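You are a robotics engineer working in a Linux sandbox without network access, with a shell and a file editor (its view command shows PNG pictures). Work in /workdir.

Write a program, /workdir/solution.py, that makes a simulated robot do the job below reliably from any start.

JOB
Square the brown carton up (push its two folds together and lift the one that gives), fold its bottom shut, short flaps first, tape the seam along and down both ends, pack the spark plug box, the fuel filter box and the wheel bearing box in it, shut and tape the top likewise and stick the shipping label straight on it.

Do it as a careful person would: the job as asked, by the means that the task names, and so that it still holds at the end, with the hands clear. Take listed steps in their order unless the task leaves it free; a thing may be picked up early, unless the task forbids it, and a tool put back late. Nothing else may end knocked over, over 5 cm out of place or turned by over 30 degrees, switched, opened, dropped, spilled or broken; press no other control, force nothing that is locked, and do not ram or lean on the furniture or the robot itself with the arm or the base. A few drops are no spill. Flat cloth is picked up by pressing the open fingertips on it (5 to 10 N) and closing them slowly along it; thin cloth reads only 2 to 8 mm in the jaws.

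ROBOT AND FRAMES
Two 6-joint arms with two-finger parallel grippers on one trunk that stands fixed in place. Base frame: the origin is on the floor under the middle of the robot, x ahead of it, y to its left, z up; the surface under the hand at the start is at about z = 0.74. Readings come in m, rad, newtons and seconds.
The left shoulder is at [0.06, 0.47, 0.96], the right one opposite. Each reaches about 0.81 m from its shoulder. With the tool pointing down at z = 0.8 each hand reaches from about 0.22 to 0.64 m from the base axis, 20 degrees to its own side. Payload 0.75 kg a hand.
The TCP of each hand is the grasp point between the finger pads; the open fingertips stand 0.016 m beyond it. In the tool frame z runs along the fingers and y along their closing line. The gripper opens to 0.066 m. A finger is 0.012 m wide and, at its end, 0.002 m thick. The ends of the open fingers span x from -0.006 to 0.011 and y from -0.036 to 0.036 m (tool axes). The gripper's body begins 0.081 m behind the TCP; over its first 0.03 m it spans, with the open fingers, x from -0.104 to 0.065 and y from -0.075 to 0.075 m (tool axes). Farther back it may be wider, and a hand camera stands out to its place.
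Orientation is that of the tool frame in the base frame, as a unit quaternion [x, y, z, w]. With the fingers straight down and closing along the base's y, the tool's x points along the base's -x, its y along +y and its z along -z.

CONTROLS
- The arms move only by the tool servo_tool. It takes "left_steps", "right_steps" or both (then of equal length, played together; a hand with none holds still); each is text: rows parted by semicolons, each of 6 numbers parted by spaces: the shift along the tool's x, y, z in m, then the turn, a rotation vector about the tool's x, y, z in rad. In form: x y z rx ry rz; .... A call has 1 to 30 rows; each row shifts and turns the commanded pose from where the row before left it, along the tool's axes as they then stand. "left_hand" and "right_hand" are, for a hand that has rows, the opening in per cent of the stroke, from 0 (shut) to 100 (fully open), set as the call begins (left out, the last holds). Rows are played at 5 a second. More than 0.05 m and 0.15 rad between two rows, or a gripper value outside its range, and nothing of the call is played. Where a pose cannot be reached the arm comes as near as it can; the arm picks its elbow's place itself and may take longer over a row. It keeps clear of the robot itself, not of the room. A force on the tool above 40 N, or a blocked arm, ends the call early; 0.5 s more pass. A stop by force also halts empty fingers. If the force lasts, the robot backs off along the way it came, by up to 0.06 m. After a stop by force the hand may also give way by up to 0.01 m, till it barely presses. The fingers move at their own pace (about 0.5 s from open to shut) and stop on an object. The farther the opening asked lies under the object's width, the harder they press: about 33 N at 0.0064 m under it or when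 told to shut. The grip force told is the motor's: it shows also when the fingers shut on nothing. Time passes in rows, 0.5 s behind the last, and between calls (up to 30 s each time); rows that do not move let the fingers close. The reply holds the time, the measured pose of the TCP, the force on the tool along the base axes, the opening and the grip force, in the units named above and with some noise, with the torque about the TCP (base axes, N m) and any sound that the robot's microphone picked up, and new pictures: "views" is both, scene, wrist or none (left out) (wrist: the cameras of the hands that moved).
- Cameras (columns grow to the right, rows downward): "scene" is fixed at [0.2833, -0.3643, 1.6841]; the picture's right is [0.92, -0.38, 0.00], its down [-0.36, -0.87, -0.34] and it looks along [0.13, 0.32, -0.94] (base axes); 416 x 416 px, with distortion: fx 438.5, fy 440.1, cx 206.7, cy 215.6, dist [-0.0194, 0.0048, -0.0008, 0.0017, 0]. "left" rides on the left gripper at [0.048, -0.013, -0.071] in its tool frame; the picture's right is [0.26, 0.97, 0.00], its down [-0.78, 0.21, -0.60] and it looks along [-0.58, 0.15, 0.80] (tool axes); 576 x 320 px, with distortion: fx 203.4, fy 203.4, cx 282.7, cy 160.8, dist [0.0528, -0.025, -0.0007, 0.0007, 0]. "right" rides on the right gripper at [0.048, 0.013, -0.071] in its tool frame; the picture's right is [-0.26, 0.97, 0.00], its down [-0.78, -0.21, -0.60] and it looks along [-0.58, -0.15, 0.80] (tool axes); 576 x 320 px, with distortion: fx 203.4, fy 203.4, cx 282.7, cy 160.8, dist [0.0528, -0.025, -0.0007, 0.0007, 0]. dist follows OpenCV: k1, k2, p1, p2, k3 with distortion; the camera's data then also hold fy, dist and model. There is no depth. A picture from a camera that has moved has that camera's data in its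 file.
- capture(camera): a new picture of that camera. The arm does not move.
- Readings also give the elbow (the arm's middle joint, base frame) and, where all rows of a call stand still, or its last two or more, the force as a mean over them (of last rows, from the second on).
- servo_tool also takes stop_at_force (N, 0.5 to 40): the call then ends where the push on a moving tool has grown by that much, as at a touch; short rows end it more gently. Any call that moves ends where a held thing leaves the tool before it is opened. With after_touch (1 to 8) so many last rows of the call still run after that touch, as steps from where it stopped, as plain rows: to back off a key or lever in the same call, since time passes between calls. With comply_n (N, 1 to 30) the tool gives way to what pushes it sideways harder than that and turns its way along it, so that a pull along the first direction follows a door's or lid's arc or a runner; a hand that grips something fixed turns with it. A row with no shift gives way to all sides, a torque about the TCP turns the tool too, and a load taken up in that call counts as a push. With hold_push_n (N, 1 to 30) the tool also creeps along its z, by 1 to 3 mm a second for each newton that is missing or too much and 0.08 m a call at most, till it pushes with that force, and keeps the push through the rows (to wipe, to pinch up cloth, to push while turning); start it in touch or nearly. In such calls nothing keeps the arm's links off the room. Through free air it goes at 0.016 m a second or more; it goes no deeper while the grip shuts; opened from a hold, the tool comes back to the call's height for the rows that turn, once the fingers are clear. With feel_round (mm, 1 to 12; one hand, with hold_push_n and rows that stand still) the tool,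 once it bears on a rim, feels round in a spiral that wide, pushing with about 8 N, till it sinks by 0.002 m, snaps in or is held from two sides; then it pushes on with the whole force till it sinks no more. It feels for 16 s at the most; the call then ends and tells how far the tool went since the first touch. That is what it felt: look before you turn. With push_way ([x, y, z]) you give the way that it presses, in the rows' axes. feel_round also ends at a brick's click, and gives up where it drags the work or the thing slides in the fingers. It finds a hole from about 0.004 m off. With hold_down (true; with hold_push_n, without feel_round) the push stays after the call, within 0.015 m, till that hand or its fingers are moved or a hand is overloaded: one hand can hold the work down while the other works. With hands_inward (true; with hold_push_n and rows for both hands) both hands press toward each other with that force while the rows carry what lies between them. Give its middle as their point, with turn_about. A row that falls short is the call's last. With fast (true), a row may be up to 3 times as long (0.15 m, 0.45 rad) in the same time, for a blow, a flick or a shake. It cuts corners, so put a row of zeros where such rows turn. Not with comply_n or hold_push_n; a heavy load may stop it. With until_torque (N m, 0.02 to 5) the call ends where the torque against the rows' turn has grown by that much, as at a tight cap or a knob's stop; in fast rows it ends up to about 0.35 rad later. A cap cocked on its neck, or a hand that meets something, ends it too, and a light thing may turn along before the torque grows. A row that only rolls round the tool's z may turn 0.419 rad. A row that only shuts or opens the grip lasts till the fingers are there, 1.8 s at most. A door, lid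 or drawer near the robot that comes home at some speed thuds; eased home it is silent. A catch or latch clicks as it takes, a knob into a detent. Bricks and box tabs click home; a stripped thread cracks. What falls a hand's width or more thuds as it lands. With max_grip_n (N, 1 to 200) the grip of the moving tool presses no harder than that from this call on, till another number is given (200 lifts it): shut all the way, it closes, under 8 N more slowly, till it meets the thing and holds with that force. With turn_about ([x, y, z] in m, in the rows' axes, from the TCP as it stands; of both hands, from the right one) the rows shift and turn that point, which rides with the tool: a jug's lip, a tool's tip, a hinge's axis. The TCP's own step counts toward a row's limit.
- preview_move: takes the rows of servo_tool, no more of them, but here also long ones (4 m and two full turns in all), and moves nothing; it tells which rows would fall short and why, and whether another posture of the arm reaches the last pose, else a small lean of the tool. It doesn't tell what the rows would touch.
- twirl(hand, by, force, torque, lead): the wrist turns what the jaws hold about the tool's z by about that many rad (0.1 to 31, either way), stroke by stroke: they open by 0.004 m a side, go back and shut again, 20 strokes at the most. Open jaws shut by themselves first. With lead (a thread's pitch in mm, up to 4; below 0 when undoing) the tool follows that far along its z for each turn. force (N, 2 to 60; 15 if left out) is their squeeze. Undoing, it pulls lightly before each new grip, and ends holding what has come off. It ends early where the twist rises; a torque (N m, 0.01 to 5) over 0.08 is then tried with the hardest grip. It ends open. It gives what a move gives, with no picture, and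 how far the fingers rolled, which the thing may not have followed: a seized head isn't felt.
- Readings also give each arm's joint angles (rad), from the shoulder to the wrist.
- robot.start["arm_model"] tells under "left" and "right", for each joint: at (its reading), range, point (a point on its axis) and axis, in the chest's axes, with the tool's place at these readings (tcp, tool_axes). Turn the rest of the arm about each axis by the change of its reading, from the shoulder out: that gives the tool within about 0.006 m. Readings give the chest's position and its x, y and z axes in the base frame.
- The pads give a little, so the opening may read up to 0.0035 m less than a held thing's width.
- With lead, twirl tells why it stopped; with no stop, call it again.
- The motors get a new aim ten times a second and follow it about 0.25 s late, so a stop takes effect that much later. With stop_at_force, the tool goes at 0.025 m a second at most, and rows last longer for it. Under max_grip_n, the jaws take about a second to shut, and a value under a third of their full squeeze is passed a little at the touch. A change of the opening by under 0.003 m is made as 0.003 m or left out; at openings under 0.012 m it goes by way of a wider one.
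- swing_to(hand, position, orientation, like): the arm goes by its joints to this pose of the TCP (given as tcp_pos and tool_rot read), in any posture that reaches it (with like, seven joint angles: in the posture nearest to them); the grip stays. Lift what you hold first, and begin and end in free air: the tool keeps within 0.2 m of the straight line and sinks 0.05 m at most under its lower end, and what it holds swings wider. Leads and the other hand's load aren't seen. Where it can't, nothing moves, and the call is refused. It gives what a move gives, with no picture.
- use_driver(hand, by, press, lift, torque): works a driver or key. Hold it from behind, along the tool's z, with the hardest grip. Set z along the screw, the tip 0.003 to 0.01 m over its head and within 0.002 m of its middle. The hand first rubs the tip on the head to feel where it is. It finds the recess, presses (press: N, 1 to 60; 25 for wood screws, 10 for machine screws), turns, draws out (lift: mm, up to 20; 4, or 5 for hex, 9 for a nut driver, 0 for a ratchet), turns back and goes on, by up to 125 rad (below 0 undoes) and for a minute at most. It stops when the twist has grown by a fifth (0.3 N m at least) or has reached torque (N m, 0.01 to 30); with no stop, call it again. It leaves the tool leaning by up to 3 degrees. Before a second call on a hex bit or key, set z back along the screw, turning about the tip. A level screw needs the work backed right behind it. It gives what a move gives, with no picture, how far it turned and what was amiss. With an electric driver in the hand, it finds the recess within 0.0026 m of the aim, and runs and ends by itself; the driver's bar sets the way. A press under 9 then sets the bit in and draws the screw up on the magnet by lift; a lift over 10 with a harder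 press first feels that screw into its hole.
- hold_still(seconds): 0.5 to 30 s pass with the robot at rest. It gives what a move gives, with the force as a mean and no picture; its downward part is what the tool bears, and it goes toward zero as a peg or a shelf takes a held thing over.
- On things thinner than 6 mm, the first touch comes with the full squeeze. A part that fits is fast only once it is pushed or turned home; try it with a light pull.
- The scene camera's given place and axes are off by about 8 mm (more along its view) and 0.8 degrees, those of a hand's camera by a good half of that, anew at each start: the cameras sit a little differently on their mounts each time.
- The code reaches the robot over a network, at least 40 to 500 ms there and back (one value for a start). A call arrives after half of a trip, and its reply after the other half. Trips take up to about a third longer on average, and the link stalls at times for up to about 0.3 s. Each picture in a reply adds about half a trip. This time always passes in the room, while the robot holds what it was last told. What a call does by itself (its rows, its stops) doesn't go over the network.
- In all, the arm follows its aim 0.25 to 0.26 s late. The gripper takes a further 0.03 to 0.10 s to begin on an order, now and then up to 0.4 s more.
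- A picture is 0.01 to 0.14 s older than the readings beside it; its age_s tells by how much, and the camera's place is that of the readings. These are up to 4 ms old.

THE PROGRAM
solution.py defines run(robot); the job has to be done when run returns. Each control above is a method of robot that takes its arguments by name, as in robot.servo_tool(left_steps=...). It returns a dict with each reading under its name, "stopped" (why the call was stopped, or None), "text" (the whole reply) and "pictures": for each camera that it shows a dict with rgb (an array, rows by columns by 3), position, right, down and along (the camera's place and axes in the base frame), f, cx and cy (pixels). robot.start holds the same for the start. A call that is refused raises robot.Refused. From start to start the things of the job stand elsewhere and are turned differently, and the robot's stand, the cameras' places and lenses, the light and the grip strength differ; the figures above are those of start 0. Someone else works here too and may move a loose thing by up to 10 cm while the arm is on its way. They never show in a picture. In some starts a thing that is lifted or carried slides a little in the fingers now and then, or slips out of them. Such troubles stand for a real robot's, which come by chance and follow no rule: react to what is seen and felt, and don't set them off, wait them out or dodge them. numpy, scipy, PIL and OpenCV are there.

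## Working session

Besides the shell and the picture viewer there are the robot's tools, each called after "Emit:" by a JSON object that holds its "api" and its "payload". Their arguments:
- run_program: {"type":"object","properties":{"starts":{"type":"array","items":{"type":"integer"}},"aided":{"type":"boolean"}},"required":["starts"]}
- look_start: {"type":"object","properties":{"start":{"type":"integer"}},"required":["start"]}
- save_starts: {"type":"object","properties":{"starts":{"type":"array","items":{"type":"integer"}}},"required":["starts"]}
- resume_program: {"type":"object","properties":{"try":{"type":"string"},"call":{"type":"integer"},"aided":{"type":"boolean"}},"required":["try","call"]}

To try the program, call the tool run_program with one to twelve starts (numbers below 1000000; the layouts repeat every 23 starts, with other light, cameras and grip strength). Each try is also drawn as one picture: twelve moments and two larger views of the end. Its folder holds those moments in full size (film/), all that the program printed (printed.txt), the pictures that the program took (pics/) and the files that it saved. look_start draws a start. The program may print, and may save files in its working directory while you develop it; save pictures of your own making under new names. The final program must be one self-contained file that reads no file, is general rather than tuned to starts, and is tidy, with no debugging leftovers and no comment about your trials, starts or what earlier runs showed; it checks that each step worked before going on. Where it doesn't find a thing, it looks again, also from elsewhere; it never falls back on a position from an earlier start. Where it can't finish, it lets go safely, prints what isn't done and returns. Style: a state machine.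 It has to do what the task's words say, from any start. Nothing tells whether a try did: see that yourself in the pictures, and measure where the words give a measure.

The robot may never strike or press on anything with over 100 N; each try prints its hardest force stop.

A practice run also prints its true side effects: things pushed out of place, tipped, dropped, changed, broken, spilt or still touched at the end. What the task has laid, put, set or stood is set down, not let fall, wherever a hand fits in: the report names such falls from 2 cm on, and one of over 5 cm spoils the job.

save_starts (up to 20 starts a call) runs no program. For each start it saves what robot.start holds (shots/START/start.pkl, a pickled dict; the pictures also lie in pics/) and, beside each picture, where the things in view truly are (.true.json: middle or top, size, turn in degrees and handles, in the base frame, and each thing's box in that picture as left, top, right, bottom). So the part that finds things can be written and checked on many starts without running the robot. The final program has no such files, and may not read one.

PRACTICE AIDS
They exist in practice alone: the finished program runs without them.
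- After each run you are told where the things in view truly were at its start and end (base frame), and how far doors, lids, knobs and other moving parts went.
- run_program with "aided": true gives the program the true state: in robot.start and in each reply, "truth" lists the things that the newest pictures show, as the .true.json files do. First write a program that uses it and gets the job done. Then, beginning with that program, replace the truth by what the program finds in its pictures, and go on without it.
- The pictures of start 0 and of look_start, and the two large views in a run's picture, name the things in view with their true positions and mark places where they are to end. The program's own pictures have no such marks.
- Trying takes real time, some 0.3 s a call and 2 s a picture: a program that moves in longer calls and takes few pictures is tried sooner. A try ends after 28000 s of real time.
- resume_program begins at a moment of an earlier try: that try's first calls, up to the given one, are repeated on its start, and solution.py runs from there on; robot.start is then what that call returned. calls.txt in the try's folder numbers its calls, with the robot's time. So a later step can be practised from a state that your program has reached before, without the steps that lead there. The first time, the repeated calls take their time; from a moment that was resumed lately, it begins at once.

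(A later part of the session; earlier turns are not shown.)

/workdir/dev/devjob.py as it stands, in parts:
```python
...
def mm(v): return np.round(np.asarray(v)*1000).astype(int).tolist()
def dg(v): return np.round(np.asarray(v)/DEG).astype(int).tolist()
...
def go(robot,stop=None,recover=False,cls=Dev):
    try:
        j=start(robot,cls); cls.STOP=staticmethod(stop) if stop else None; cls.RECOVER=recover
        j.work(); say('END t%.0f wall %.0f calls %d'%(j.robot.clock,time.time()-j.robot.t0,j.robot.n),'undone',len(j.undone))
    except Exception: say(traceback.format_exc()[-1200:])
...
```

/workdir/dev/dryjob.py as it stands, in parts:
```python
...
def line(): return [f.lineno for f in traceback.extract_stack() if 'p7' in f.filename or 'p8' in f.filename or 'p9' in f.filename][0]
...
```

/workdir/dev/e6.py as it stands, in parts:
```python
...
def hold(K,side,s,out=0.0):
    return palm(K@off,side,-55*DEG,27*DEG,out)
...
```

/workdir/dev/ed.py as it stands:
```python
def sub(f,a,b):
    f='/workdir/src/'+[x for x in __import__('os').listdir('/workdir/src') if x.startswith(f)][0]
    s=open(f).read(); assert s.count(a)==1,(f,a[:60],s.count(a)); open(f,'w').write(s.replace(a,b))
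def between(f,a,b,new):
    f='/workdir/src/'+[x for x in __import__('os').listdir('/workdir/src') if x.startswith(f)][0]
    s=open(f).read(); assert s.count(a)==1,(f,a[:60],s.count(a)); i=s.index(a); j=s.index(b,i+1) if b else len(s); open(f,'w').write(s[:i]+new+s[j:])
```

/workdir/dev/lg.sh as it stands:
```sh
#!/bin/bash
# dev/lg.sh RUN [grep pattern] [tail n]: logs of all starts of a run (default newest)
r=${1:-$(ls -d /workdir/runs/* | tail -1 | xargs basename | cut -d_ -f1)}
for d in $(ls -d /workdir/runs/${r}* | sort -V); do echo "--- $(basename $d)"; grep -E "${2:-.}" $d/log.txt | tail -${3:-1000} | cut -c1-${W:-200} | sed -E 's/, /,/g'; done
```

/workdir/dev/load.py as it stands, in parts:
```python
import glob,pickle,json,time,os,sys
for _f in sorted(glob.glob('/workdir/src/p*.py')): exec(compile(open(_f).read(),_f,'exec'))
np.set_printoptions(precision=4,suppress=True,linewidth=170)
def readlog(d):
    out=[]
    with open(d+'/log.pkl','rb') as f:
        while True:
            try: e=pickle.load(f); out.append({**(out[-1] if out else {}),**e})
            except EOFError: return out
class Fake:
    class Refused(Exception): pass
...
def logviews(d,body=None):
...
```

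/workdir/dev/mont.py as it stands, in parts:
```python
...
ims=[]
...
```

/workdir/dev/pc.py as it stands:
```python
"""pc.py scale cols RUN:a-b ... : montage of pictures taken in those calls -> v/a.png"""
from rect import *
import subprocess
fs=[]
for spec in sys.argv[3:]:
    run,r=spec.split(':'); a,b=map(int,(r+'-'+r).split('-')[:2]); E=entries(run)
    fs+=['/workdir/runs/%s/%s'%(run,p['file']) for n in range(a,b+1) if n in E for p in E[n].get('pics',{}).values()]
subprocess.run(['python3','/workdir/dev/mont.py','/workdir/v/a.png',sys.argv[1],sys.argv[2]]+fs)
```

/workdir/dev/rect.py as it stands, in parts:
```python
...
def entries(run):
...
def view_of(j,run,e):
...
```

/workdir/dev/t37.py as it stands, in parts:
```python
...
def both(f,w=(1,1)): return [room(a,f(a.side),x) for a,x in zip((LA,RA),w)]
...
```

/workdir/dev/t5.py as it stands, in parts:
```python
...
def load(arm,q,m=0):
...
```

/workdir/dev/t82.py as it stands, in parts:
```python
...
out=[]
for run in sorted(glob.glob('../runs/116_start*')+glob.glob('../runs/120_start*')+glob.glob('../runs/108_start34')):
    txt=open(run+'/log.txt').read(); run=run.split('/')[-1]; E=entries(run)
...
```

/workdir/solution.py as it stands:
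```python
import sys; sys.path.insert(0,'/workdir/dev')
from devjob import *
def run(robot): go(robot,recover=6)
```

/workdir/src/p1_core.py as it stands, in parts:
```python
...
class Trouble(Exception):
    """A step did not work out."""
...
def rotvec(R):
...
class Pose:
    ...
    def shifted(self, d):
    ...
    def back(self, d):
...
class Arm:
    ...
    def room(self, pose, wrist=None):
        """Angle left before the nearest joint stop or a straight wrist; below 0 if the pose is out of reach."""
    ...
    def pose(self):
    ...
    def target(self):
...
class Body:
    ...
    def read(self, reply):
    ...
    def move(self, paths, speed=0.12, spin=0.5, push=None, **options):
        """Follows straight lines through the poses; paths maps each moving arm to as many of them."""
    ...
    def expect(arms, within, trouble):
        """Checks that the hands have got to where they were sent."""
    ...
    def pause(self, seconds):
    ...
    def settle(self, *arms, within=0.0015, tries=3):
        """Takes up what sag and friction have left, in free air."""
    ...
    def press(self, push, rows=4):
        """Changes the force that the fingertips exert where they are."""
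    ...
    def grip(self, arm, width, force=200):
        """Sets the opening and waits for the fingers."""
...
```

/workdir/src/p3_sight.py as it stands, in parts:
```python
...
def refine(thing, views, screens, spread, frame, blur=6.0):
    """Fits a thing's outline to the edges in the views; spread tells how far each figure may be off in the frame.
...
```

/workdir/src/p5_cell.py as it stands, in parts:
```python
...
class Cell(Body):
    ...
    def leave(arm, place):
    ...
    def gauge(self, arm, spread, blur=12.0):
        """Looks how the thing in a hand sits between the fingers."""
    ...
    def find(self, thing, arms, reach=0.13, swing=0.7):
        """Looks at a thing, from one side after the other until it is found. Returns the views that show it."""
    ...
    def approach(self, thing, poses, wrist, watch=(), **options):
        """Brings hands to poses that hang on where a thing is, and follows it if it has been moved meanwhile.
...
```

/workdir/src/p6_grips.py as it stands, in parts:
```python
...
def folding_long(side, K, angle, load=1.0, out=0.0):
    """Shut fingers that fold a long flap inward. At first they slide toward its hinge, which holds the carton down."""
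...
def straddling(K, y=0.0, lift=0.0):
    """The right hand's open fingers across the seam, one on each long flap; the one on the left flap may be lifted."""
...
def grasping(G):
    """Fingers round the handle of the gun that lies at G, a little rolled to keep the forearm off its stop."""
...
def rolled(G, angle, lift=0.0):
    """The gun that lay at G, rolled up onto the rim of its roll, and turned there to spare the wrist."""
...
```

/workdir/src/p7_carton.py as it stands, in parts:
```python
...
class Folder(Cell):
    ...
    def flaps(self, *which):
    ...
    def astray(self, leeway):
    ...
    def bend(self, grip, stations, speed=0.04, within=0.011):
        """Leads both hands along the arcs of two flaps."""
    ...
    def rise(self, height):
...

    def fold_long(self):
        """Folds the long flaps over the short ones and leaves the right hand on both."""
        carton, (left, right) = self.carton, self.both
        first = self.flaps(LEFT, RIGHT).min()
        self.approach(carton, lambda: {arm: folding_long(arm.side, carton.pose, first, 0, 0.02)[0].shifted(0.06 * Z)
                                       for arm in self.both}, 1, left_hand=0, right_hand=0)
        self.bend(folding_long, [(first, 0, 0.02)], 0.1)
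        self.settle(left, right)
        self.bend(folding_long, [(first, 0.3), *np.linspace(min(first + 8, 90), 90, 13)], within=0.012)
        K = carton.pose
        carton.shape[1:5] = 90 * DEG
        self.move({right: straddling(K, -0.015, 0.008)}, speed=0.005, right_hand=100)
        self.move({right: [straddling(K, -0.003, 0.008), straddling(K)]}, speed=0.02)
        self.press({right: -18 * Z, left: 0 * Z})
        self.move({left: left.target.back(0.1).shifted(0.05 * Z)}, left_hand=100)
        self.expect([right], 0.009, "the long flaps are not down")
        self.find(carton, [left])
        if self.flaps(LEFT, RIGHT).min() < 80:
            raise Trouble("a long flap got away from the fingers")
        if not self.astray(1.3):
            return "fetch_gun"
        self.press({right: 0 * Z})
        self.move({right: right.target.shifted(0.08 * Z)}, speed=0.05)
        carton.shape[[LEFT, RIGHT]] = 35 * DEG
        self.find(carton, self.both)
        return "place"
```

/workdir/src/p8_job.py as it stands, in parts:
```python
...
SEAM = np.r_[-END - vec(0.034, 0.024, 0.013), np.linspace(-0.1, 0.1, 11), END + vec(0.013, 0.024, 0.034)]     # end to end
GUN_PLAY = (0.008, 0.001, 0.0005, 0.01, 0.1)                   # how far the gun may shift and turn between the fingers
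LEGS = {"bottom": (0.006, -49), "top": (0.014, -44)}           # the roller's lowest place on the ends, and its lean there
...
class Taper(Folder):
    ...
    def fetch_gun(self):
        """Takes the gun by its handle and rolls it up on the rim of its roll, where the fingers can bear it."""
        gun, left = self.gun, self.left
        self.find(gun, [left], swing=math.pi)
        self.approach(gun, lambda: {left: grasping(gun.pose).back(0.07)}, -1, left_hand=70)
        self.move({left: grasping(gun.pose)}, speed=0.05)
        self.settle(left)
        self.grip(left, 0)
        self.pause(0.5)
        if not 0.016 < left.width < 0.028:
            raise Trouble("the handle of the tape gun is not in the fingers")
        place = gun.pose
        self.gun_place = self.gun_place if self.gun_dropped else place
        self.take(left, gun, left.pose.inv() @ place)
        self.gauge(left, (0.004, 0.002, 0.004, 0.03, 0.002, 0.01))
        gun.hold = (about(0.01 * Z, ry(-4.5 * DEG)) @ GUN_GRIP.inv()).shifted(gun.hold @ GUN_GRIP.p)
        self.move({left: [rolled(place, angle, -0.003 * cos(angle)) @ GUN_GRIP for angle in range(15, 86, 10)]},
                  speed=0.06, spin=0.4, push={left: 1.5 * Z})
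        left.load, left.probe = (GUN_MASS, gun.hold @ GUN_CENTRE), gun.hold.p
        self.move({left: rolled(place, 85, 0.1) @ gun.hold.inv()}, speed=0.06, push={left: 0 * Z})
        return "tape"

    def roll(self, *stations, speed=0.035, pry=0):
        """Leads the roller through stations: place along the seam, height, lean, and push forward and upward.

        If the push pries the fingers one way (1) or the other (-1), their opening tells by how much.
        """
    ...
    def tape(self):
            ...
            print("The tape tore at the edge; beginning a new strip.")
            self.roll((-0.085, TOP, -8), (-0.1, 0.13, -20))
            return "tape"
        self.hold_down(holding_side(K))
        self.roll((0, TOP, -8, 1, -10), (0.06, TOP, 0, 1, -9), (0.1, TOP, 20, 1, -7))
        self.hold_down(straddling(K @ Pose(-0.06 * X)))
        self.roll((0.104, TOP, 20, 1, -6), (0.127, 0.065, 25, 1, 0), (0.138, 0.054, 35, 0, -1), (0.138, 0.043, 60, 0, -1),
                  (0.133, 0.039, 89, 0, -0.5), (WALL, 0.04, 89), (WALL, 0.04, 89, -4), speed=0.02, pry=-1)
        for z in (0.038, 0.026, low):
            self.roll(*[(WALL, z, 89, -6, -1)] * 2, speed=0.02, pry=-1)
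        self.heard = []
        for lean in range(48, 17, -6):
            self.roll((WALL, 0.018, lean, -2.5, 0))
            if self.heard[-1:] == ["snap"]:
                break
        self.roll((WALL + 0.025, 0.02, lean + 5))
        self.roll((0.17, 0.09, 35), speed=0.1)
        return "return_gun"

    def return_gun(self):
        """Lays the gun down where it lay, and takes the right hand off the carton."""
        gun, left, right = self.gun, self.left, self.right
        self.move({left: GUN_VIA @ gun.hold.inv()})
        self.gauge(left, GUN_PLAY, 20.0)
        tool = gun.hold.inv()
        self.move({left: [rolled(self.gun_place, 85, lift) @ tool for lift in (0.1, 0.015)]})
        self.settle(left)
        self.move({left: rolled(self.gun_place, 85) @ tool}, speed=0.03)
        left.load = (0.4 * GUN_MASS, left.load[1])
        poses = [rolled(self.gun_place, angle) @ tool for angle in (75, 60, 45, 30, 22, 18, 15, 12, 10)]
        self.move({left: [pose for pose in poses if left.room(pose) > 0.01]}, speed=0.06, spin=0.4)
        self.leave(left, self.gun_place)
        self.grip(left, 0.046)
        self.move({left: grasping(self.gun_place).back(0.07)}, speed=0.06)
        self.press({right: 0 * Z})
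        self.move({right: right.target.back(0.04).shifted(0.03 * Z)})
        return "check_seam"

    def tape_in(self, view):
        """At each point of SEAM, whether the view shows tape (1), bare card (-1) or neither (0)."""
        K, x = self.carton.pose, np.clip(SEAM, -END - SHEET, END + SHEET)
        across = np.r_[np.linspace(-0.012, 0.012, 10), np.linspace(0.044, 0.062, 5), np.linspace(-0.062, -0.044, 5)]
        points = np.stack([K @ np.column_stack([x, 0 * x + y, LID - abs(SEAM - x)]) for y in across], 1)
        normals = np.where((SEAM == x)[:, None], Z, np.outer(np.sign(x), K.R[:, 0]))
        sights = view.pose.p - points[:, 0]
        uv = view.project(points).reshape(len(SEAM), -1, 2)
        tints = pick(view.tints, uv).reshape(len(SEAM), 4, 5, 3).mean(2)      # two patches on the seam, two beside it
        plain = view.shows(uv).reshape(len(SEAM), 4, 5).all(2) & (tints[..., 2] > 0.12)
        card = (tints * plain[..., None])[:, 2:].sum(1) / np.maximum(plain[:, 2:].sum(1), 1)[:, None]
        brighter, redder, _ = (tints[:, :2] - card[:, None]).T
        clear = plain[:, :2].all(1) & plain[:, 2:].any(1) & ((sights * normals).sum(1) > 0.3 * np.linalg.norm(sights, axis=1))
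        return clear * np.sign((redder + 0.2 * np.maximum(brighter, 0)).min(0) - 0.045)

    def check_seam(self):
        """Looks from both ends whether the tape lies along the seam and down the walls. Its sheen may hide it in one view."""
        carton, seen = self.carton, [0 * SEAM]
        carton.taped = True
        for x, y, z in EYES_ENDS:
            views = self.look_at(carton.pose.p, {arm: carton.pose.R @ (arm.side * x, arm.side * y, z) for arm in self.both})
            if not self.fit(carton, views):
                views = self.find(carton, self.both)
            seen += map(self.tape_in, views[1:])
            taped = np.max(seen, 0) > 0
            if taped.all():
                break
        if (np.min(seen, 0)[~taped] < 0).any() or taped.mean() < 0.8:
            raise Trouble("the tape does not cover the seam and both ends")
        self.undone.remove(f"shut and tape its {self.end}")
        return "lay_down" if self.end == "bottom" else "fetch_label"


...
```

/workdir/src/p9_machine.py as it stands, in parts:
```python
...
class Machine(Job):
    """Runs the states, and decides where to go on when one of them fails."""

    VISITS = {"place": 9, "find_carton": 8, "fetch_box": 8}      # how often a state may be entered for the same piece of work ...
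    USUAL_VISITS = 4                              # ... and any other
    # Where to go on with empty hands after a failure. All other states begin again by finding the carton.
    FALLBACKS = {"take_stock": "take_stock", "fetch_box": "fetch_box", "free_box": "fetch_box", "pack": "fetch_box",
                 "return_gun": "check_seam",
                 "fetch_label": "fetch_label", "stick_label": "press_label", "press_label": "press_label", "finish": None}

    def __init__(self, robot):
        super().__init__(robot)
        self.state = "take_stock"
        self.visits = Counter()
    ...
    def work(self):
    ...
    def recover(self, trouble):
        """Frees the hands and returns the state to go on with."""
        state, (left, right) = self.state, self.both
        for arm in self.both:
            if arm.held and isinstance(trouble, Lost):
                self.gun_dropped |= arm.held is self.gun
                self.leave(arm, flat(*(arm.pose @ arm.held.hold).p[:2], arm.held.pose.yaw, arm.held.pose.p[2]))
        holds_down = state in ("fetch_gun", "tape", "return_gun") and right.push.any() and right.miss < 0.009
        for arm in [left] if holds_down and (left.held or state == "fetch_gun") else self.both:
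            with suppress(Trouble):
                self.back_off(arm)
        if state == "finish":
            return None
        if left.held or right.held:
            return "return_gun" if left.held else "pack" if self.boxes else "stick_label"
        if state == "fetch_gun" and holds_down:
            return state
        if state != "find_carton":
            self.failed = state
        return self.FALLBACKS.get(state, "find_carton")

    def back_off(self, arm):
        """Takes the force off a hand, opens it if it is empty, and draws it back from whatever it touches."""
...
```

```bash
cd /workdir/dev; python3 - <<'E'
from ed import *
between('p7','''    def fold_long(self):''',None,'''    def fold_long(self):
        """Folds the long flaps over the short ones and leaves the right hand on both.

        Where the carton has been packed they are only creased, so that the hands can take it to where it is taped.
        """
        carton, (left, right) = self.carton, self.both
        first = self.flaps(LEFT, RIGHT).min()
        self.approach(carton, lambda: {arm: folding_long(arm.side, carton.pose, first, 0, 0.02)[0].shifted(0.06 * Z)
                                       for arm in self.both}, 1, left_hand=0, right_hand=0)
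        self.bend(folding_long, [(first, 0, 0.02)], 0.1)
        self.settle(left, right)
        self.bend(folding_long, [(first, 0.3), *np.linspace(min(first + 8, 90), 90, 13)], within=0.012)
        carton.shape[1:5] = 90 * DEG
        if self.astray(3):
            self.pause(3)
            self.bend(folding_long, [(75, 0.5), (55, 0), (35, 0)])
            self.rise(0.04)
        else:
            self.straddle()
            if not self.astray(1.3):
                return "fetch_gun"
            self.press({right: 0 * Z})
            self.move({right: right.target.shifted(0.08 * Z)}, speed=0.05)
        carton.shape[[LEFT, RIGHT]] = (90 if carton.taped else 40) * DEG
        self.find(carton, self.both)
        return "place"

    def straddle(self):
        """Opens the right hand across the seam, so that it holds both long flaps, and takes the left one away."""
        K, (left, right) = self.carton.pose, self.both
        self.move({right: straddling(K, -0.015, 0.008)}, speed=0.005, right_hand=100)
        self.move({right: [straddling(K, -0.003, 0.008), straddling(K)]}, speed=0.02)
        self.press({right: -18 * Z, left: 0 * Z})
        self.move({left: left.target.back(0.1).shifted(0.05 * Z)}, left_hand=100)
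        self.expect([right], 0.009, "the long flaps are not down")
        self.find(self.carton, [left])
        if self.flaps(LEFT, RIGHT).min() < 66:
            raise Trouble("a long flap got away from the fingers")
        self.carton.shape[1:5] = 90 * DEG
''')
sub('p8','''        for z in (0.038, 0.026, low):
''','''        for pull in (3, 6):                       # the tape's drag may have kept the roller up on the corner
            if (K.inv() @ self.left.pose @ self.gun_hold).p[2] > 0.0455:
                self.roll((0.136, 0.042, 89, pull / 2), (0.136, 0.036, 89, pull / 2, -pull), (WALL, 0.038, 89, 0, -pull / 2),
                          (WALL, 0.038, 89, -4, -1), speed=0.02, pry=-1)
        for z in (0.038, 0.026, low):
''')
sub('p8','''        if (np.min(seen, 0)[~taped] < 0).any() or taped.mean() < 0.8:
            raise Trouble("the tape does not cover the seam and both ends")
''','''        if taped[3:-3].mean() < 0.4:
            raise Trouble("no tape holds the flaps")
        if (np.min(seen, 0)[~taped] < 0).any() or taped.mean() < 0.8:
            print("The tape does not cover the seam and both ends; laying another strip.")
            return "place"
''')
sub('p9','''"fetch_box": 8}      # how often a state may be entered for the same piece of work ...
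    USUAL_VISITS = 4                              # ... and any other
''','''"fetch_box": 8, "fold_long": 7, "make_room": 7, "square": 6}
    USUAL_VISITS = 4
''')
sub('p9','''    VISITS = {''','''    # How often a state may be entered for the same piece of work.
    VISITS = {''')
between('p9','''        holds_down = state in''','''        if state == "finish":''','''        holds_down = (state == "fetch_gun" or left.held) and (self.carton.pose.inv() @ right.pose.p)[2] < LID + 0.025
        with suppress(Trouble):
            if holds_down:
                self.press({right: -18 * Z})
        for arm in [left] if holds_down else self.both:
            with suppress(Trouble):
                self.back_off(arm)
''')
E
sed -n '/def recover/,/def back_off/p' ../src/p9_machine.py; cat f16.py f15.py; cat use.sh
```

```text
    def recover(self, trouble):
        """Frees the hands and returns the state to go on with."""
        state, (left, right) = self.state, self.both
        for arm in self.both:
            if arm.held and isinstance(trouble, Lost):
                self.gun_dropped |= arm.held is self.gun
                self.leave(arm, flat(*(arm.pose @ arm.held.hold).p[:2], arm.held.pose.yaw, arm.held.pose.p[2]))
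        holds_down = (state == "fetch_gun" or left.held) and (self.carton.pose.inv() @ right.pose.p)[2] < LID + 0.025
        with suppress(Trouble):
            if holds_down:
                self.press({right: -18 * Z})
        for arm in [left] if holds_down else self.both:
            with suppress(Trouble):
                self.back_off(arm)
        if state == "finish":
            return None
        if left.held or right.held:
            return "return_gun" if left.held else "pack" if self.boxes else "stick_label"
        if state == "fetch_gun" and holds_down:
            return state
        if state != "find_carton":
            self.failed = state
        return self.FALLBACKS.get(state, "find_carton")

    def back_off(self, arm):
from devjob import *
def run(robot): go(robot,lambda s:s.state=='fetch_gun',recover=4)
from devjob import *
def shoving(back, way, tilt, roll, spin):
    R = rx(roll * DEG) @ slant(0, tilt) @ rz(spin * DEG)
    return back @ corner_at(vec(way - abs(X @ R) @ (0.006, 0.007, 0), 0, 0.014), R)
class T(Dev):
    def shove(s,box,way):
        r=s.right; s.find(box,[r],swing=1.5); n=np.linalg.norm(way); half=box.fixed[0].half
        side=round(math.atan2(*(way@box.pose.R)[1::-1])/DEG/90)*90%360
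        back=box.pose@Pose(R=rz(side*DEG))@Pose((-half[side//90%2],0,-half[2]))
        P=[shoving(back,x,25,0,0) for x in (-0.012,n,n-0.01)]
        s.travel({r:r.posture(P[0].back(0.07),1)},right_hand=21); s.anchor(r); s.move({r:P[0]},speed=0.05); s.settle(r); s.move({r:P[1:]},speed=0.03); s.move({r:P[2].back(0.07)})
        box.pose=box.pose.shifted(way); say('goal',mm(box.pose.p)); s.find(box,[r],swing=1.5)
    def best_pull(s,box):
        r=super().best_pull(box); say('pull',mm(r[0].p-box.pose.p),'z',np.round(r[1][0].R[:,2],2),r[2:]); return r
    def fetch_box(s):
        if not getattr(s,'shoved',0):
            s.things.remove(s.feeder); s.feeder=make_feeder(s.feeder.pose); s.things.append(s.feeder)
        if GAP and len(s.boxes)==2 and not getattr(s,"shoved",0):
            s.shoved=1; green=s.boxes[0]; F=s.feeder.pose; loc=lambda b:F.inv()@b.pose.p
            s.shove(green,F.R@X*(-0.051-0.018-GAP-loc(green)[0]))
        return super().fetch_box()
GAP=0
def run(robot): go(robot,lambda s:s.state=='fold_short',recover=1,cls=T)
#!/bin/bash
printf "import sys; sys.path.insert(0,'/workdir/dev')\n" > /workdir/solution.py; cat /workdir/dev/$1.py >> /workdir/solution.py; date
```

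```bash
cd /workdir; dev/use.sh f7; cd dev; python3 -c "import devjob"
```

```text
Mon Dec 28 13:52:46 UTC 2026
```

Emit:
{"api": "resume_program", "payload": {"try": "120_start98", "call": 547, "aided": true}}

```text
start 98: the program ran to its end; ended at 1030 s after 124 calls; force stops 0; side effects: none; picture: runs/121_start98/film.png
truly, at the start (base frame, m): spark plug box middle [0.364, -0.306, 0.759], turned -89.0 degrees; brown carton inside top [0.425, 0.112, 0.819], turned -106.0 degrees; fuel filter box middle [0.44, -0.33, 0.763], turned -89.0 degrees; wheel bearing box middle [0.442, -0.22, 0.758], turned -89.0 degrees; shipping label middle [0.569, -0.292, 0.821], turned -89.0 degrees; brown carton back bottom flap middle [0.342, -0.02, 0.751], turned to 0.0 degrees (shut 90.0, open 0.0); spares board middle [0.489, -0.274, 0.743], turned -89.0 degrees; brown carton right bottom flap middle [0.336, -0.055, 0.745], turned to 0.0 degrees (shut 90.0, open 0.0); brown carton front bottom flap middle [0.383, 0.124, 0.742], turned to 0.2 degrees (shut 90.0, open 0.0); brown carton back wall middle [0.427, -0.045, 0.751], turned to 178.0 degrees (shut 90.0, open 0.0); brown carton left bottom flap middle [0.397, 0.157, 0.748], turned to 0.0 degrees (shut 90.0, open 0.0); label feeder middle [0.595, -0.291, 0.783], turned -89.0 degrees; brown carton back top flap middle [0.512, -0.069, 0.752], turned to -0.1 degrees (shut 90.0, open 0.0); brown carton left wall middle [0.478, 0.133, 0.749], turned to 2.0 degrees (shut 90.0, open 0.0); brown carton front top flap middle [0.554, 0.075, 0.742], turned to 0.0 degrees (shut 90.0, open 0.0); brown carton left top flap middle [0.56, 0.109, 0.749], turned to 0.0 degrees (shut 90.0, open 0.0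)
truly, at the end (base frame, m): brown carton middle [0.357, 0.126, 0.792], turned 44.0 degrees; shipping label middle [0.437, 0.046, 0.845], turned -45.0 degrees; red tape gun middle [0.483, 0.38, 0.775], turned 4.0 degrees; tape gun board middle [0.486, 0.374, 0.743], turned -85.0 degrees
truly, parts that move: brown carton back bottom flap turns from 90 (shut) to 0 (open) degrees: 0 at the start, -43.3 to 90.3 on the way, 90 at the end; brown carton right bottom flap turns from 90 (shut) to 0 (open) degrees: 0 at the start, 0 to 152.5 on the way, 89.7 at the end; brown carton front bottom flap turns from 90 (shut) to 0 (open) degrees: 0.2 at the start, -43.8 to 90.3 on the way, 90 at the end; brown carton back wall turns from 90 (shut) to 0 (open) degrees: 178 at the start, 45 to 178 on the way, 92.5 at the end; brown carton left bottom flap turns from 90 (shut) to 0 (open) degrees: 0 at the start, 0 to 153.5 on the way, 89.7 at the end; brown carton back top flap turns from 90 (shut) to 0 (open) degrees: -0.1 at the start, -111.5 to 90.3 on the way, 90.3 at the end; brown carton left wall turns from 90 (shut) to 0 (open) degrees: 2 at the start, 2 to 135 on the way, 87.5 at the end; brown carton front top flap turns from 90 (shut) to 0 (open) degrees: 0 at the start, -114.8 to 90.3 on the way, 90.3 at the end
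The job is done.
```

```bash
cd /workdir; ls -d runs/12*; grep -v "stops so" runs/121_start98/log.txt | sed -n '/roll \[0.1, 0.064/,$p' | cut -c1-150 | sed -E 's/, /,/g' | head -48
```

```text
runs/120_start100
runs/120_start101
runs/120_start102
runs/120_start104
runs/120_start106
runs/120_start107
runs/120_start108
runs/120_start109
runs/120_start92
runs/120_start94
runs/120_start96
runs/120_start98
runs/121_start98
 570 roll [0.1,0.064,20.0,1.0,-7.0] T [105,12,65] lean 17 ax [-2,0] r [1,-1,-3] dw0.0
  #577 heard: rip
 577 roll [0.125,0.04,89.0,-4.0] T [123,9,54] lean 89 ax [-1,-1] r [-1,-2,-3] dw0.0
  #578 heard: rip
 578 roll [0.125,0.038,89.0,-4.0,-1.0] T [124,9,40] lean 87 ax [-1,-1] r [-2,-1,-3] dw0.0
 579 roll [0.125,0.038,89.0,-6.0,-1.0] T [125,9,39] lean 86 ax [0,-1] r [-2,-1,-3] dw0.0
  #580 heard: rip
 580 roll [0.125,0.026,89.0,-6.0,-1.0] T [124,7,31] lean 88 ax [-1,-1] r [-2,-1,-3] dw0.0
 581 roll [0.125,0.014,89.0,-6.0,-1.0] T [125,7,16] lean 87 ax [-1,-1] r [-2,-1,-3] dw0.0
  #582 heard: rip
 582 roll [0.125,0.018,48.0,-2.5,0.0] T [123,7,20] lean 45 ax [0,-1] r [-3,-1,-4] dw0.8
 583 roll [0.125,0.018,42.0,-2.5,0.0] T [125,8,20] lean 39 ax [1,-1] r [-2,-1,-4] dw0.8
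 584 roll [0.125,0.018,36.0,-2.5,0.0] T [129,8,20] lean 33 ax [1,-1] r [-2,-1,-4] dw0.8
 585 roll [0.125,0.018,30.0,-2.5,0.0] T [131,8,21] lean 26 ax [1,-1] r [-2,-1,-4] dw0.8
  #586 heard: snap
 586 roll [0.125,0.018,24.0,-2.5,0.0] T [133,8,22] lean 20 ax [0,-1] r [-2,-1,-4] dw0.8
 587 roll [0.15,0.02,29.0] T [164,7,22] lean 23 ax [1,-1] r [-2,-1,-2] dw0.8
 588 roll [0.17,0.09,35.0] T [182,9,93] lean 29 ax [0,-1] r [-2,-1,-2] dw0.8
== return_gun top call 588 t903
 590 gauge [2,1,2] [-0.2,-0.5,-0.0] [] TRUE [-6,3,11] [-0.6,-0.6,-1.0]
== check_seam top call 598 t923
 602 fit carton ok v3 0.68/564 d1,0.1 [420,70,792] h44.4 [1,90,89,89,89] TRUE [414,74,792] h44.1 s2.2 Bt90 Ft90 Lt90 Rt90
  tape l ....############# legs ['################################']
  tape r ##############... legs ['################################']
== fetch_label top call 603 t927
 606 fit label ok v2 0.92/26 d1,0.4 [573,-295,821] h0.6 TRUE [569,-292,821] y-89
 613 fit label ok v2 0.85/34 d1,0.3 [572,-296,821] h1.0 TRUE [569,-292,821] y-89
== stick_label top call 619 t954
 625 fit carton ok v2 0.60/340 d2,0.1 [419,68,792] h44.5 [1,90,89,89,89] TRUE [414,74,792] h44.1 s2.2 Bt90 Ft90 Lt90 Rt90
== press_label top call 636 t982
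 639 fit label ok v2 0.93/85 d2,0.2 [443,41,845] h44.4 TRUE [437,46,846] y-45
 669 fit label ok v2 0.94/77 d0,0.1 [443,41,845] h44.3 TRUE [437,46,845] y-45
 669 fit carton ok v2 0.74/251 d2,0.7 [420,68,792] h43.8 [2,90,89,89,89] TRUE [413,73,792] h44.1 s2.5 Bt90 Ft90 Lt90 Rt90
== finish top call 670 t1026
END t1030 wall 264 calls 671 undone 0
```

```bash
cd /workdir; cat > dev/f17.py <<'E'
from devjob import *
def run(robot): go(robot,lambda s:s.state=='turn_to_top',recover=4)
E
dev/use.sh f17
```

```text
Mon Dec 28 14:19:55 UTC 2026
```

Emit:
{"api": "resume_program", "payload": {"try": "120_start92", "call": 197, "aided": true}}

```text
start 92: the program ran to its end; ended at 635 s after 217 calls; force stops 0; side effects: none; picture: runs/122_start92/film.png
truly, at the start (base frame, m): spark plug box middle [0.336, -0.331, 0.759], turned -89.0 degrees; brown carton inside top [0.417, 0.08, 0.818], turned -82.0 degrees; fuel filter box middle [0.411, -0.354, 0.763], turned -89.0 degrees; wheel bearing box middle [0.414, -0.244, 0.758], turned -89.0 degrees; shipping label middle [0.541, -0.317, 0.821], turned -89.0 degrees; brown carton left bottom flap middle [0.372, 0.11, 0.748], turned to 0.0 degrees (shut 90.0, open 0.0); brown carton front bottom flap middle [0.373, 0.075, 0.742], turned to 0.0 degrees (shut 90.0, open 0.0); spares board middle [0.46, -0.298, 0.743], turned -89.0 degrees; brown carton left wall middle [0.456, 0.121, 0.748], turned to 2.0 degrees (shut 90.0, open 0.0); brown carton back bottom flap middle [0.393, -0.074, 0.751], turned to 0.0 degrees (shut 90.0, open 0.0); label feeder middle [0.567, -0.316, 0.783], turned -89.0 degrees; brown carton back wall middle [0.481, -0.062, 0.751], turned to 178.0 degrees (shut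 90.0, open 0.0); brown carton left top flap middle [0.541, 0.132, 0.748], turned to 0.0 degrees (shut 90.0, open 0.0); brown carton front top flap middle [0.549, 0.098, 0.742], turned to 0.0 degrees (shut 90.0, open 0.0); brown carton back top flap middle [0.569, -0.051, 0.751], turned to 0.0 degrees (shut 90.0, open 0.0); red tape gun middle [0.501, 0.325, 0.775], turned 0.0 degrees
truly, at the end (base frame, m): brown carton middle [0.43, 0.098, 0.854], turned -91.0 degrees; spark plug box middle [0.336, -0.331, 0.759], turned -89.0 degrees; fuel filter box middle [0.411, -0.354, 0.763], turned -89.0 degrees; wheel bearing box middle [0.414, -0.244, 0.758], turned -89.0 degrees; shipping label middle [0.541, -0.317, 0.821], turned -89.0 degrees; brown carton right top flap middle [0.344, 0.021, 0.965], turned to 0.1 degrees (shut 90.0, open 0.0); brown carton front top flap middle [0.341, 0.1, 0.854], turned to 0.3 degrees (shut 90.0, open 0.0); brown carton back top flap middle [0.339, -0.054, 0.853], turned to 0.7 degrees (shut 90.0, open 0.0); brown carton right wall middle [0.429, 0.019, 0.965], turned to 89.0 degrees (shut 90.0, open 0.0); brown carton back wall middle [0.428, -0.055, 0.853], turned to 91.0 degrees (shut 90.0, open 0.0); brown carton back bottom flap middle [0.479, -0.018, 0.854], turned to 90.4 degrees (shut 90.0, open 0.0); brown carton front bottom flap middle [0.48, 0.059, 0.853], turned to 90.4 degrees (shut 90.0, open 0.0); red tape gun middle [0.514, 0.319, 0.775], turned -2.0 degrees; spares board middle [0.46, -0.298, 0.743], turned -89.0 degrees; tape gun board middle [0.503, 0.324, 0.743], turned -90.0 degrees; brown carton left top flap middle [0.344, 0.025, 0.742], turned to 0.0 degrees (shut 90.0, open 0.0)
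truly, parts that move: brown carton left bottom flap turns from 90 (shut) to 0 (open) degrees: 0 at the start, 0 to 153.3 on the way, 91.1 at the end; brown carton front bottom flap turns from 90 (shut) to 0 (open) degrees: 0 at the start, -41.9 to 90.4 on the way, 90.4 at the end; brown carton left wall turns from 90 (shut) to 0 (open) degrees: 2 at the start, 2 to 135 on the way, 89 at the end; brown carton back bottom flap turns from 90 (shut) to 0 (open) degrees: 0 at the start, -41.6 to 90.5 on the way, 90.4 at the end; brown carton back wall turns from 90 (shut) to 0 (open) degrees: 178 at the start, 45 to 178 on the way, 91 at the end; brown carton left top flap turns from 90 (shut) to 0 (open) degrees: 0 at the start, 0 to 0.1 on the way, 0 at the end; brown carton front top flap turns from 90 (shut) to 0 (open) degrees: 0 at the start, -2.2 to 2.5 on the way, 0.3 at the end; brown carton back top flap turns from 90 (shut) to 0 (open) degrees: 0 at the start, -0.1 to 2.7 on the way, 0.7 at the end
The tape does not cover the seam and both ends; laying another strip.
Not done: pack the spark plug box; pack the fuel filter box; pack the wheel bearing box; shut and tape its top; stick the label straight on it.
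```

```bash
cd /workdir; dev/lg.sh 122 "^==|TROUBLE|tape [lr]|END|Error|roll .0.125, 0.0(4|06), 89|stopped" | cut -c1-170
```

```text
--- 122_start92
== fetch_gun bottom call 197 t271
== tape bottom call 212 t295
 242 roll [0.125,0.04,89.0,-4.0] T [130,53,46] lean 90 ax [26,0] r [-1,-1,-3] dw-1.2
 245 roll [0.125,0.006,89.0,-6.0,-1.0] T [125,54,11] lean 89 ax [27,1] r [-1,-1,-3] dw-1.2
== return_gun bottom call 253 t384
== check_seam bottom call 265 t405
  tape l ......########--- legs ['--------------------------------']
  tape r ---#--####-###... legs ['------------#######-------------']
  tape l ...###-#######--- legs ['--------------------------------']
  tape r ---###---####-... legs ['-----------#########---#######--']
== place bottom call 274 t413
== place bottom call 293 t440
== fold_long bottom call 293 t440
== fetch_gun bottom call 325 t473
== tape bottom call 342 t498
 370 roll [0.125,0.04,89.0,-4.0] T [126,-2,46] lean 89 ax [0,-1] r [0,-1,-1] dw0.0
 373 roll [0.125,0.006,89.0,-6.0,-1.0] T [125,-3,13] lean 89 ax [0,-1] r [0,-1,-1] dw0.0
== return_gun bottom call 379 t583
== check_seam bottom call 391 t604
  tape l ...############## legs ['###################-------------']
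  tape r ##############... legs ['####################------------']
== lay_down bottom call 396 t609
END t635 wall 440 calls 414 undone 5
```

```bash
cd /workdir; grep -v "stops so" runs/122_start92/log.txt | sed -n '1,/== check_seam/p' | cut -c1-150 | sed -E 's/, /,/g' | grep -v heard | awk 'NR<13 || /gauge|return/' ; cd dev; python3 pc.py 0.8 2 122_start92:215-216 122_start92:345-346
```

```text
RESUMED (np.float64(0.0),'120_start92','ck_197_fetch_gun.pkl')
== fetch_gun bottom call 197 t271
 200 fit tape g ok v2 0.65/216 d2,0.6 [642,277,775] h0.4 TRUE [501,325,775] y0
 206 fit tape g ok v2 0.71/279 d2,0.2 [641,278,775] h0.2 TRUE [501,325,775] y0
 210 gauge [0,1,-1] [-0.5,0.0,0.2] [] TRUE [2,-3,-2] [2.0,0.4,0.1]
== tape bottom call 212 t295
 215 gauge [-3,-1,-11] [0.0,3.4,0.0] [] TRUE [-8,4,-20] [12.2,-3.3,0.3]
 216 aim [-1,1,-7] [0.0,2.1,-0.0] TRUE [-4,6,-10] [12.4,-6.4,1.0]
 217 roll [-0.134,0.035,-49.0] T [-138,-1,31] lean -50 ax [1,15] r [-2,-1,-1] dw0.0
 220 roll [-0.125,0.006,-49.0] T [-128,-3,7] lean -49 ax [2,15] r [-2,-1,-1] dw0.0
 221 roll [-0.125,0.006,-49.0,4.5] T [-128,-3,7] lean -49 ax [2,15] r [-2,-1,-1] dw0.1
 222 roll [-0.125,0.019,-52.0,4.5,1.0] T [-129,55,33] lean -53 ax [-21,14] r [-2,-1,-1] dw-0.8
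== return_gun bottom call 253 t384
 255 gauge [-3,-1,4] [-0.0,-1.2,-0.0] [] TRUE [-12,-2,43] [1.1,-22.3,-0.7]
(670, 798, 3) 4
```

View /workdir/v/a.png

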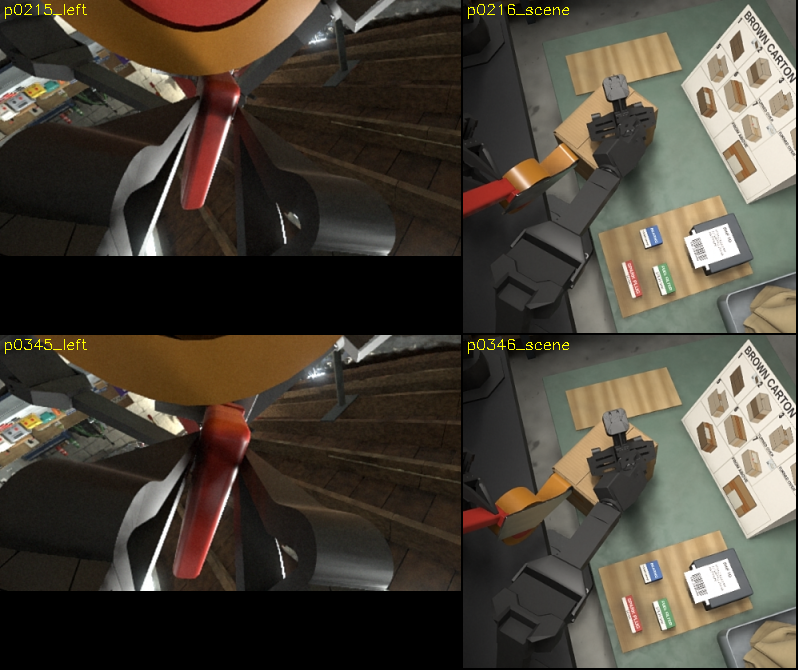

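```bash
cd /workdir/dev; cat > t83.py <<'E'
from rect import *
import re,copy
for run in sorted(glob.glob('../runs/122_start*')+glob.glob('../runs/116_start*')+glob.glob('../runs/120_start*')):
    txt=open(run+'/log.txt').read(); run=run.split('/')[-1]; E=entries(run); line=run[4:]+' '
    for ck in sorted(glob.glob('../runs/%s/ck_*_tape.pkl'%run)):
        j,n=pickle.load(open(ck,'rb')); k=n
        while not E[k+1]['pics']: k+=1
        j.read(E[k]); v=view_of(j,run,E[k+1]); g=j.gun; L=j.left; h0=g.hold
        g.pose=L.pose@h0; sh,c=refine(g,[v],[],GUN_PLAY,L.pose.back(-0.01),20.0); h1=L.pose.inv()@g.pose
        g.pose=L.pose@h0; sh2,c2=refine(g,[v],[],(0.008,0.001,0.006,0.15,0.1),L.pose.back(-0.01),20.0); h2=L.pose.inv()@g.pose
        f=lambda h:'%s%s'%(mm(h@GUN_GRIP.p-h0@GUN_GRIP.p),dg(rotvec(h.R@h0.R.T)))
        line+='| %.2f %s %.2f %s w%.1f'%(sh,f(h1),sh2,f(h2),L.width*1000)
    print(line.replace(', ',','))
E
python3 t83.py
```

```text
start70 | 0.82 [-1,-1,0][0,0,0] 0.46 [-2,-1,2][-5,0,0] w21.8
start72 | 0.44 [1,-1,0][0,1,0] 0.68 [-1,0,3][-4,-1,0] w21.6| 0.44 [0,-1,0][0,1,0] 0.37 [0,-1,4][-2,1,0] w21.6
start74 | 0.43 [-1,0,0][0,1,0] 0.38 [-1,0,0][2,1,0] w21.7| 0.36 [-1,-2,0][0,2,0] 0.33 [-2,-2,-1][-4,2,0] w21.7
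start76 | 0.51 [-1,-1,0][0,1,0] 0.45 [-3,0,3][-2,-1,0] w21.6| 0.28 [0,-1,0][0,1,0] 0.26 [-1,-1,0][-6,1,0] w21.6
start80 | 0.36 [-1,0,0][0,1,0] 0.31 [-2,-1,2][-5,1,0] w21.7| 0.60 [1,-2,0][0,5,0] 0.42 [-2,-2,0][-9,1,0] w21.7
start82 | 0.48 [-1,0,0][0,1,0] 0.47 [-1,0,1][-1,1,0] w21.8
start87 | 0.42 [0,0,0][0,1,0] 0.34 [-2,-1,4][-3,-1,0] w21.8| 0.24 [-2,-1,0][0,0,0] 0.26 [-3,-1,1][-6,0,0] w21.8
start89 | 0.66 [-1,0,0][0,0,0] 0.64 [-1,0,1][1,0,0] w21.7| 0.38 [0,-1,0][0,0,0] 0.36 [-1,-1,1][-3,0,0] w21.7
start100 | 0.60 [-1,-1,0][0,1,0] 0.63 [-2,-1,0][-4,1,0] w21.7| 0.45 [4,-2,0][0,-1,0] 0.50 [3,-1,2][-4,-2,0] w21.7
start101 | 0.49 [0,-1,0][0,-1,0] 0.60 [-1,-1,1][-2,-2,0] w21.6| 0.36 [1,-1,0][0,-1,0] 0.42 [0,-1,0][-3,-1,0] w21.6
start102 | 0.68 [5,0,0][0,-1,0] 0.71 [5,-2,1][-3,-2,0] w21.6| 0.14 [4,0,0][0,3,0] 0.23 [0,-1,3][-5,-3,0] w21.6
start104 | 0.51 [2,1,0][0,-1,0] 0.42 [1,0,2][2,-2,0] w21.8| 0.38 [-1,0,0][0,1,0] 0.44 [-3,0,6][2,1,0] w21.8
start106 | 0.55 [-1,-1,0][0,1,0] 0.48 [-4,-1,6][-3,-2,0] w21.6
start107 | 0.51 [0,-1,0][0,1,0] 0.46 [-1,-1,1][0,0,0] w21.8| 0.50 [0,0,0][0,1,0] 0.34 [-1,-1,1][-4,1,0] w21.8
start108 | 0.33 [-1,-1,0][0,1,0] 0.49 [-3,-1,3][-2,0,0] w21.6| 0.25 [0,0,0][0,2,0] 0.47 [-2,-1,5][-4,4,0] w21.6
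start109 | 0.50 [6,-1,0][0,1,0] 0.39 [3,-1,6][-2,-2,0] w21.8| 0.43 [-1,0,0][0,2,0] 0.26 [-5,-2,4][-8,1,0] w21.8
start92 | 0.42 [0,-1,0][0,0,0] 0.54 [-1,-1,5][-3,2,0] w21.7| 0.62 [1,-1,0][0,1,0] 0.40 [-2,-1,4][-3,-1,0] w21.7| 0.40 [-1,-1,0][0,-2,0] 0.38 [-1,-1,4][-5,1,0] w21.7
start94 | 0.54 [0,0,0][0,0,0] 0.49 [-1,0,3][-1,-1,0] w21.6| 0.50 [-1,-1,0][0,1,0] 0.45 [-1,0,3][0,0,0] w21.8
start96 | 0.68 [-1,-1,0][0,1,0] 0.54 [-3,-1,3][-2,0,0] w21.8| 0.39 [0,-1,0][0,1,0] 0.31 [-1,0,8][1,4,0] w21.8
start98 | 0.50 [-1,0,0][0,1,0] 0.62 [-2,0,3][0,-1,0] w21.7| 0.32 [0,-1,0][0,1,0] 0.38 [-1,-1,1][-3,0,0] w21.7
start92 | 0.18 [-2,1,0][0,-3,0] 0.31 [-3,-2,13][-10,9,0] w22.9| 0.50 [-1,-1,0][0,0,0] 0.43 [-4,-1,4][-3,-2,0] w21.7
```

```bash
cd /workdir/dev; cat > t83.py <<'E'
from rect import *
import re,copy
out=[]
for run in sorted(glob.glob('../runs/122_start*')+glob.glob('../runs/116_start*')+glob.glob('../runs/120_start*')+glob.glob('../runs/10[78]_start*')):
    run=run.split('/')[-1]; E=entries(run)
    for ck in sorted(glob.glob('../runs/%s/ck_*_tape.pkl'%run)):
        n=int(ck.split('ck_')[1][:3]); out.append('/'.join('%.1f'%(E[k]['left_grip_width']*1000) for k in (n-1,n) if 'left_grip_width' in E.get(k,{})))
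print(Counter(out))
E
python3 t83.py
```

```text
Counter({'21.7/21.7': 28, '21.8/21.8': 25, '21.6/21.6': 17, '23.3/22.9': 1})
```

```bash
cd /workdir/dev; python3 - <<'E'
from ed import *
sub('p8','''        self.gun_place = self.gun_place if self.gun_dropped else place
''','''        if self.gun_place is None or self.gun_place.gap(place)[0] > 0.035 and not self.gun_dropped:
            self.gun_place = place                # it belongs where it was found, or where someone has moved it to
''')
sub('p8','''speed=0.06, push={left: 0 * Z})
        return "tape"
''','''speed=0.06, push={left: 0 * Z})
        if abs(left.width - HANDLE) < 0.0008:
            return "tape"
        print("The tape gun has slid in the fingers; taking it anew.")
        self.lay_gun_down()
        return "fetch_gun"
''')
sub('p8','''        if not 0.016 < left.width < 0.028:
''','''        if abs(left.width - HANDLE) > 0.006:
''')
sub('p8','''GUN_PLAY = ''','''HANDLE = 0.0216                                                # the opening where the handle lies flat between the pads
GUN_PLAY = ''')
between('p8','''    def return_gun(self):''','''    def tape_in''','''    def lay_gun_down(self):
        """Sets the gun down on the rim of its roll, rolls it onto its side, and lets go."""
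        left, place, tool = self.left, self.gun_place, self.gun.hold.inv()
        self.move({left: [rolled(place, 85, lift) @ tool for lift in (0.1, 0.015)]})
        self.settle(left)
        self.move({left: rolled(place, 85) @ tool}, speed=0.03)
        left.load = (0.4 * GUN_MASS, left.load[1])
        poses = [rolled(place, angle) @ tool for angle in (75, 60, 45, 30, 22, 18, 15, 12, 10)]
        self.move({left: [pose for pose in poses if left.room(pose) > 0.01]}, speed=0.06, spin=0.4)
        self.leave(left, place)
        self.grip(left, 0.046)
        self.move({left: grasping(place).back(0.07)}, speed=0.06)

    def return_gun(self):
        """Lays the gun down where it lay, and takes the right hand off the carton."""
        left, right = self.both
        self.move({left: GUN_VIA @ self.gun.hold.inv()})
        self.gauge(left, GUN_PLAY, 20.0)
        self.lay_gun_down()
        self.press({right: 0 * Z})
        self.move({right: right.target.back(0.04).shifted(0.03 * Z)})
        return "check_seam"

''')
sub('p9','''"fetch_box": 8, ''','''"fetch_box": 8, "fetch_gun": 7, ''')
E
grep -n "VISITS =" ../src/p9*; cat dry2.sh; cd ..; dev/use.sh f7
```

```text
9:    VISITS = {"place": 9, "find_carton": 8, "fetch_box": 8, "fetch_gun": 7, "fold_long": 7, "make_room": 7, "square": 6}
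10:    USUAL_VISITS = 4
#!/bin/bash
cd /workdir; python3 dev/dryjob.py 0 2 4 6 7 > v/d1.txt 2>&1 & python3 dev/dryjob.py 8 9 10 15 18 > v/d2.txt 2>&1; wait; cat v/d1.txt v/d2.txt | grep -E "${1:-.}"
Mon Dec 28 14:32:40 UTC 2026
```

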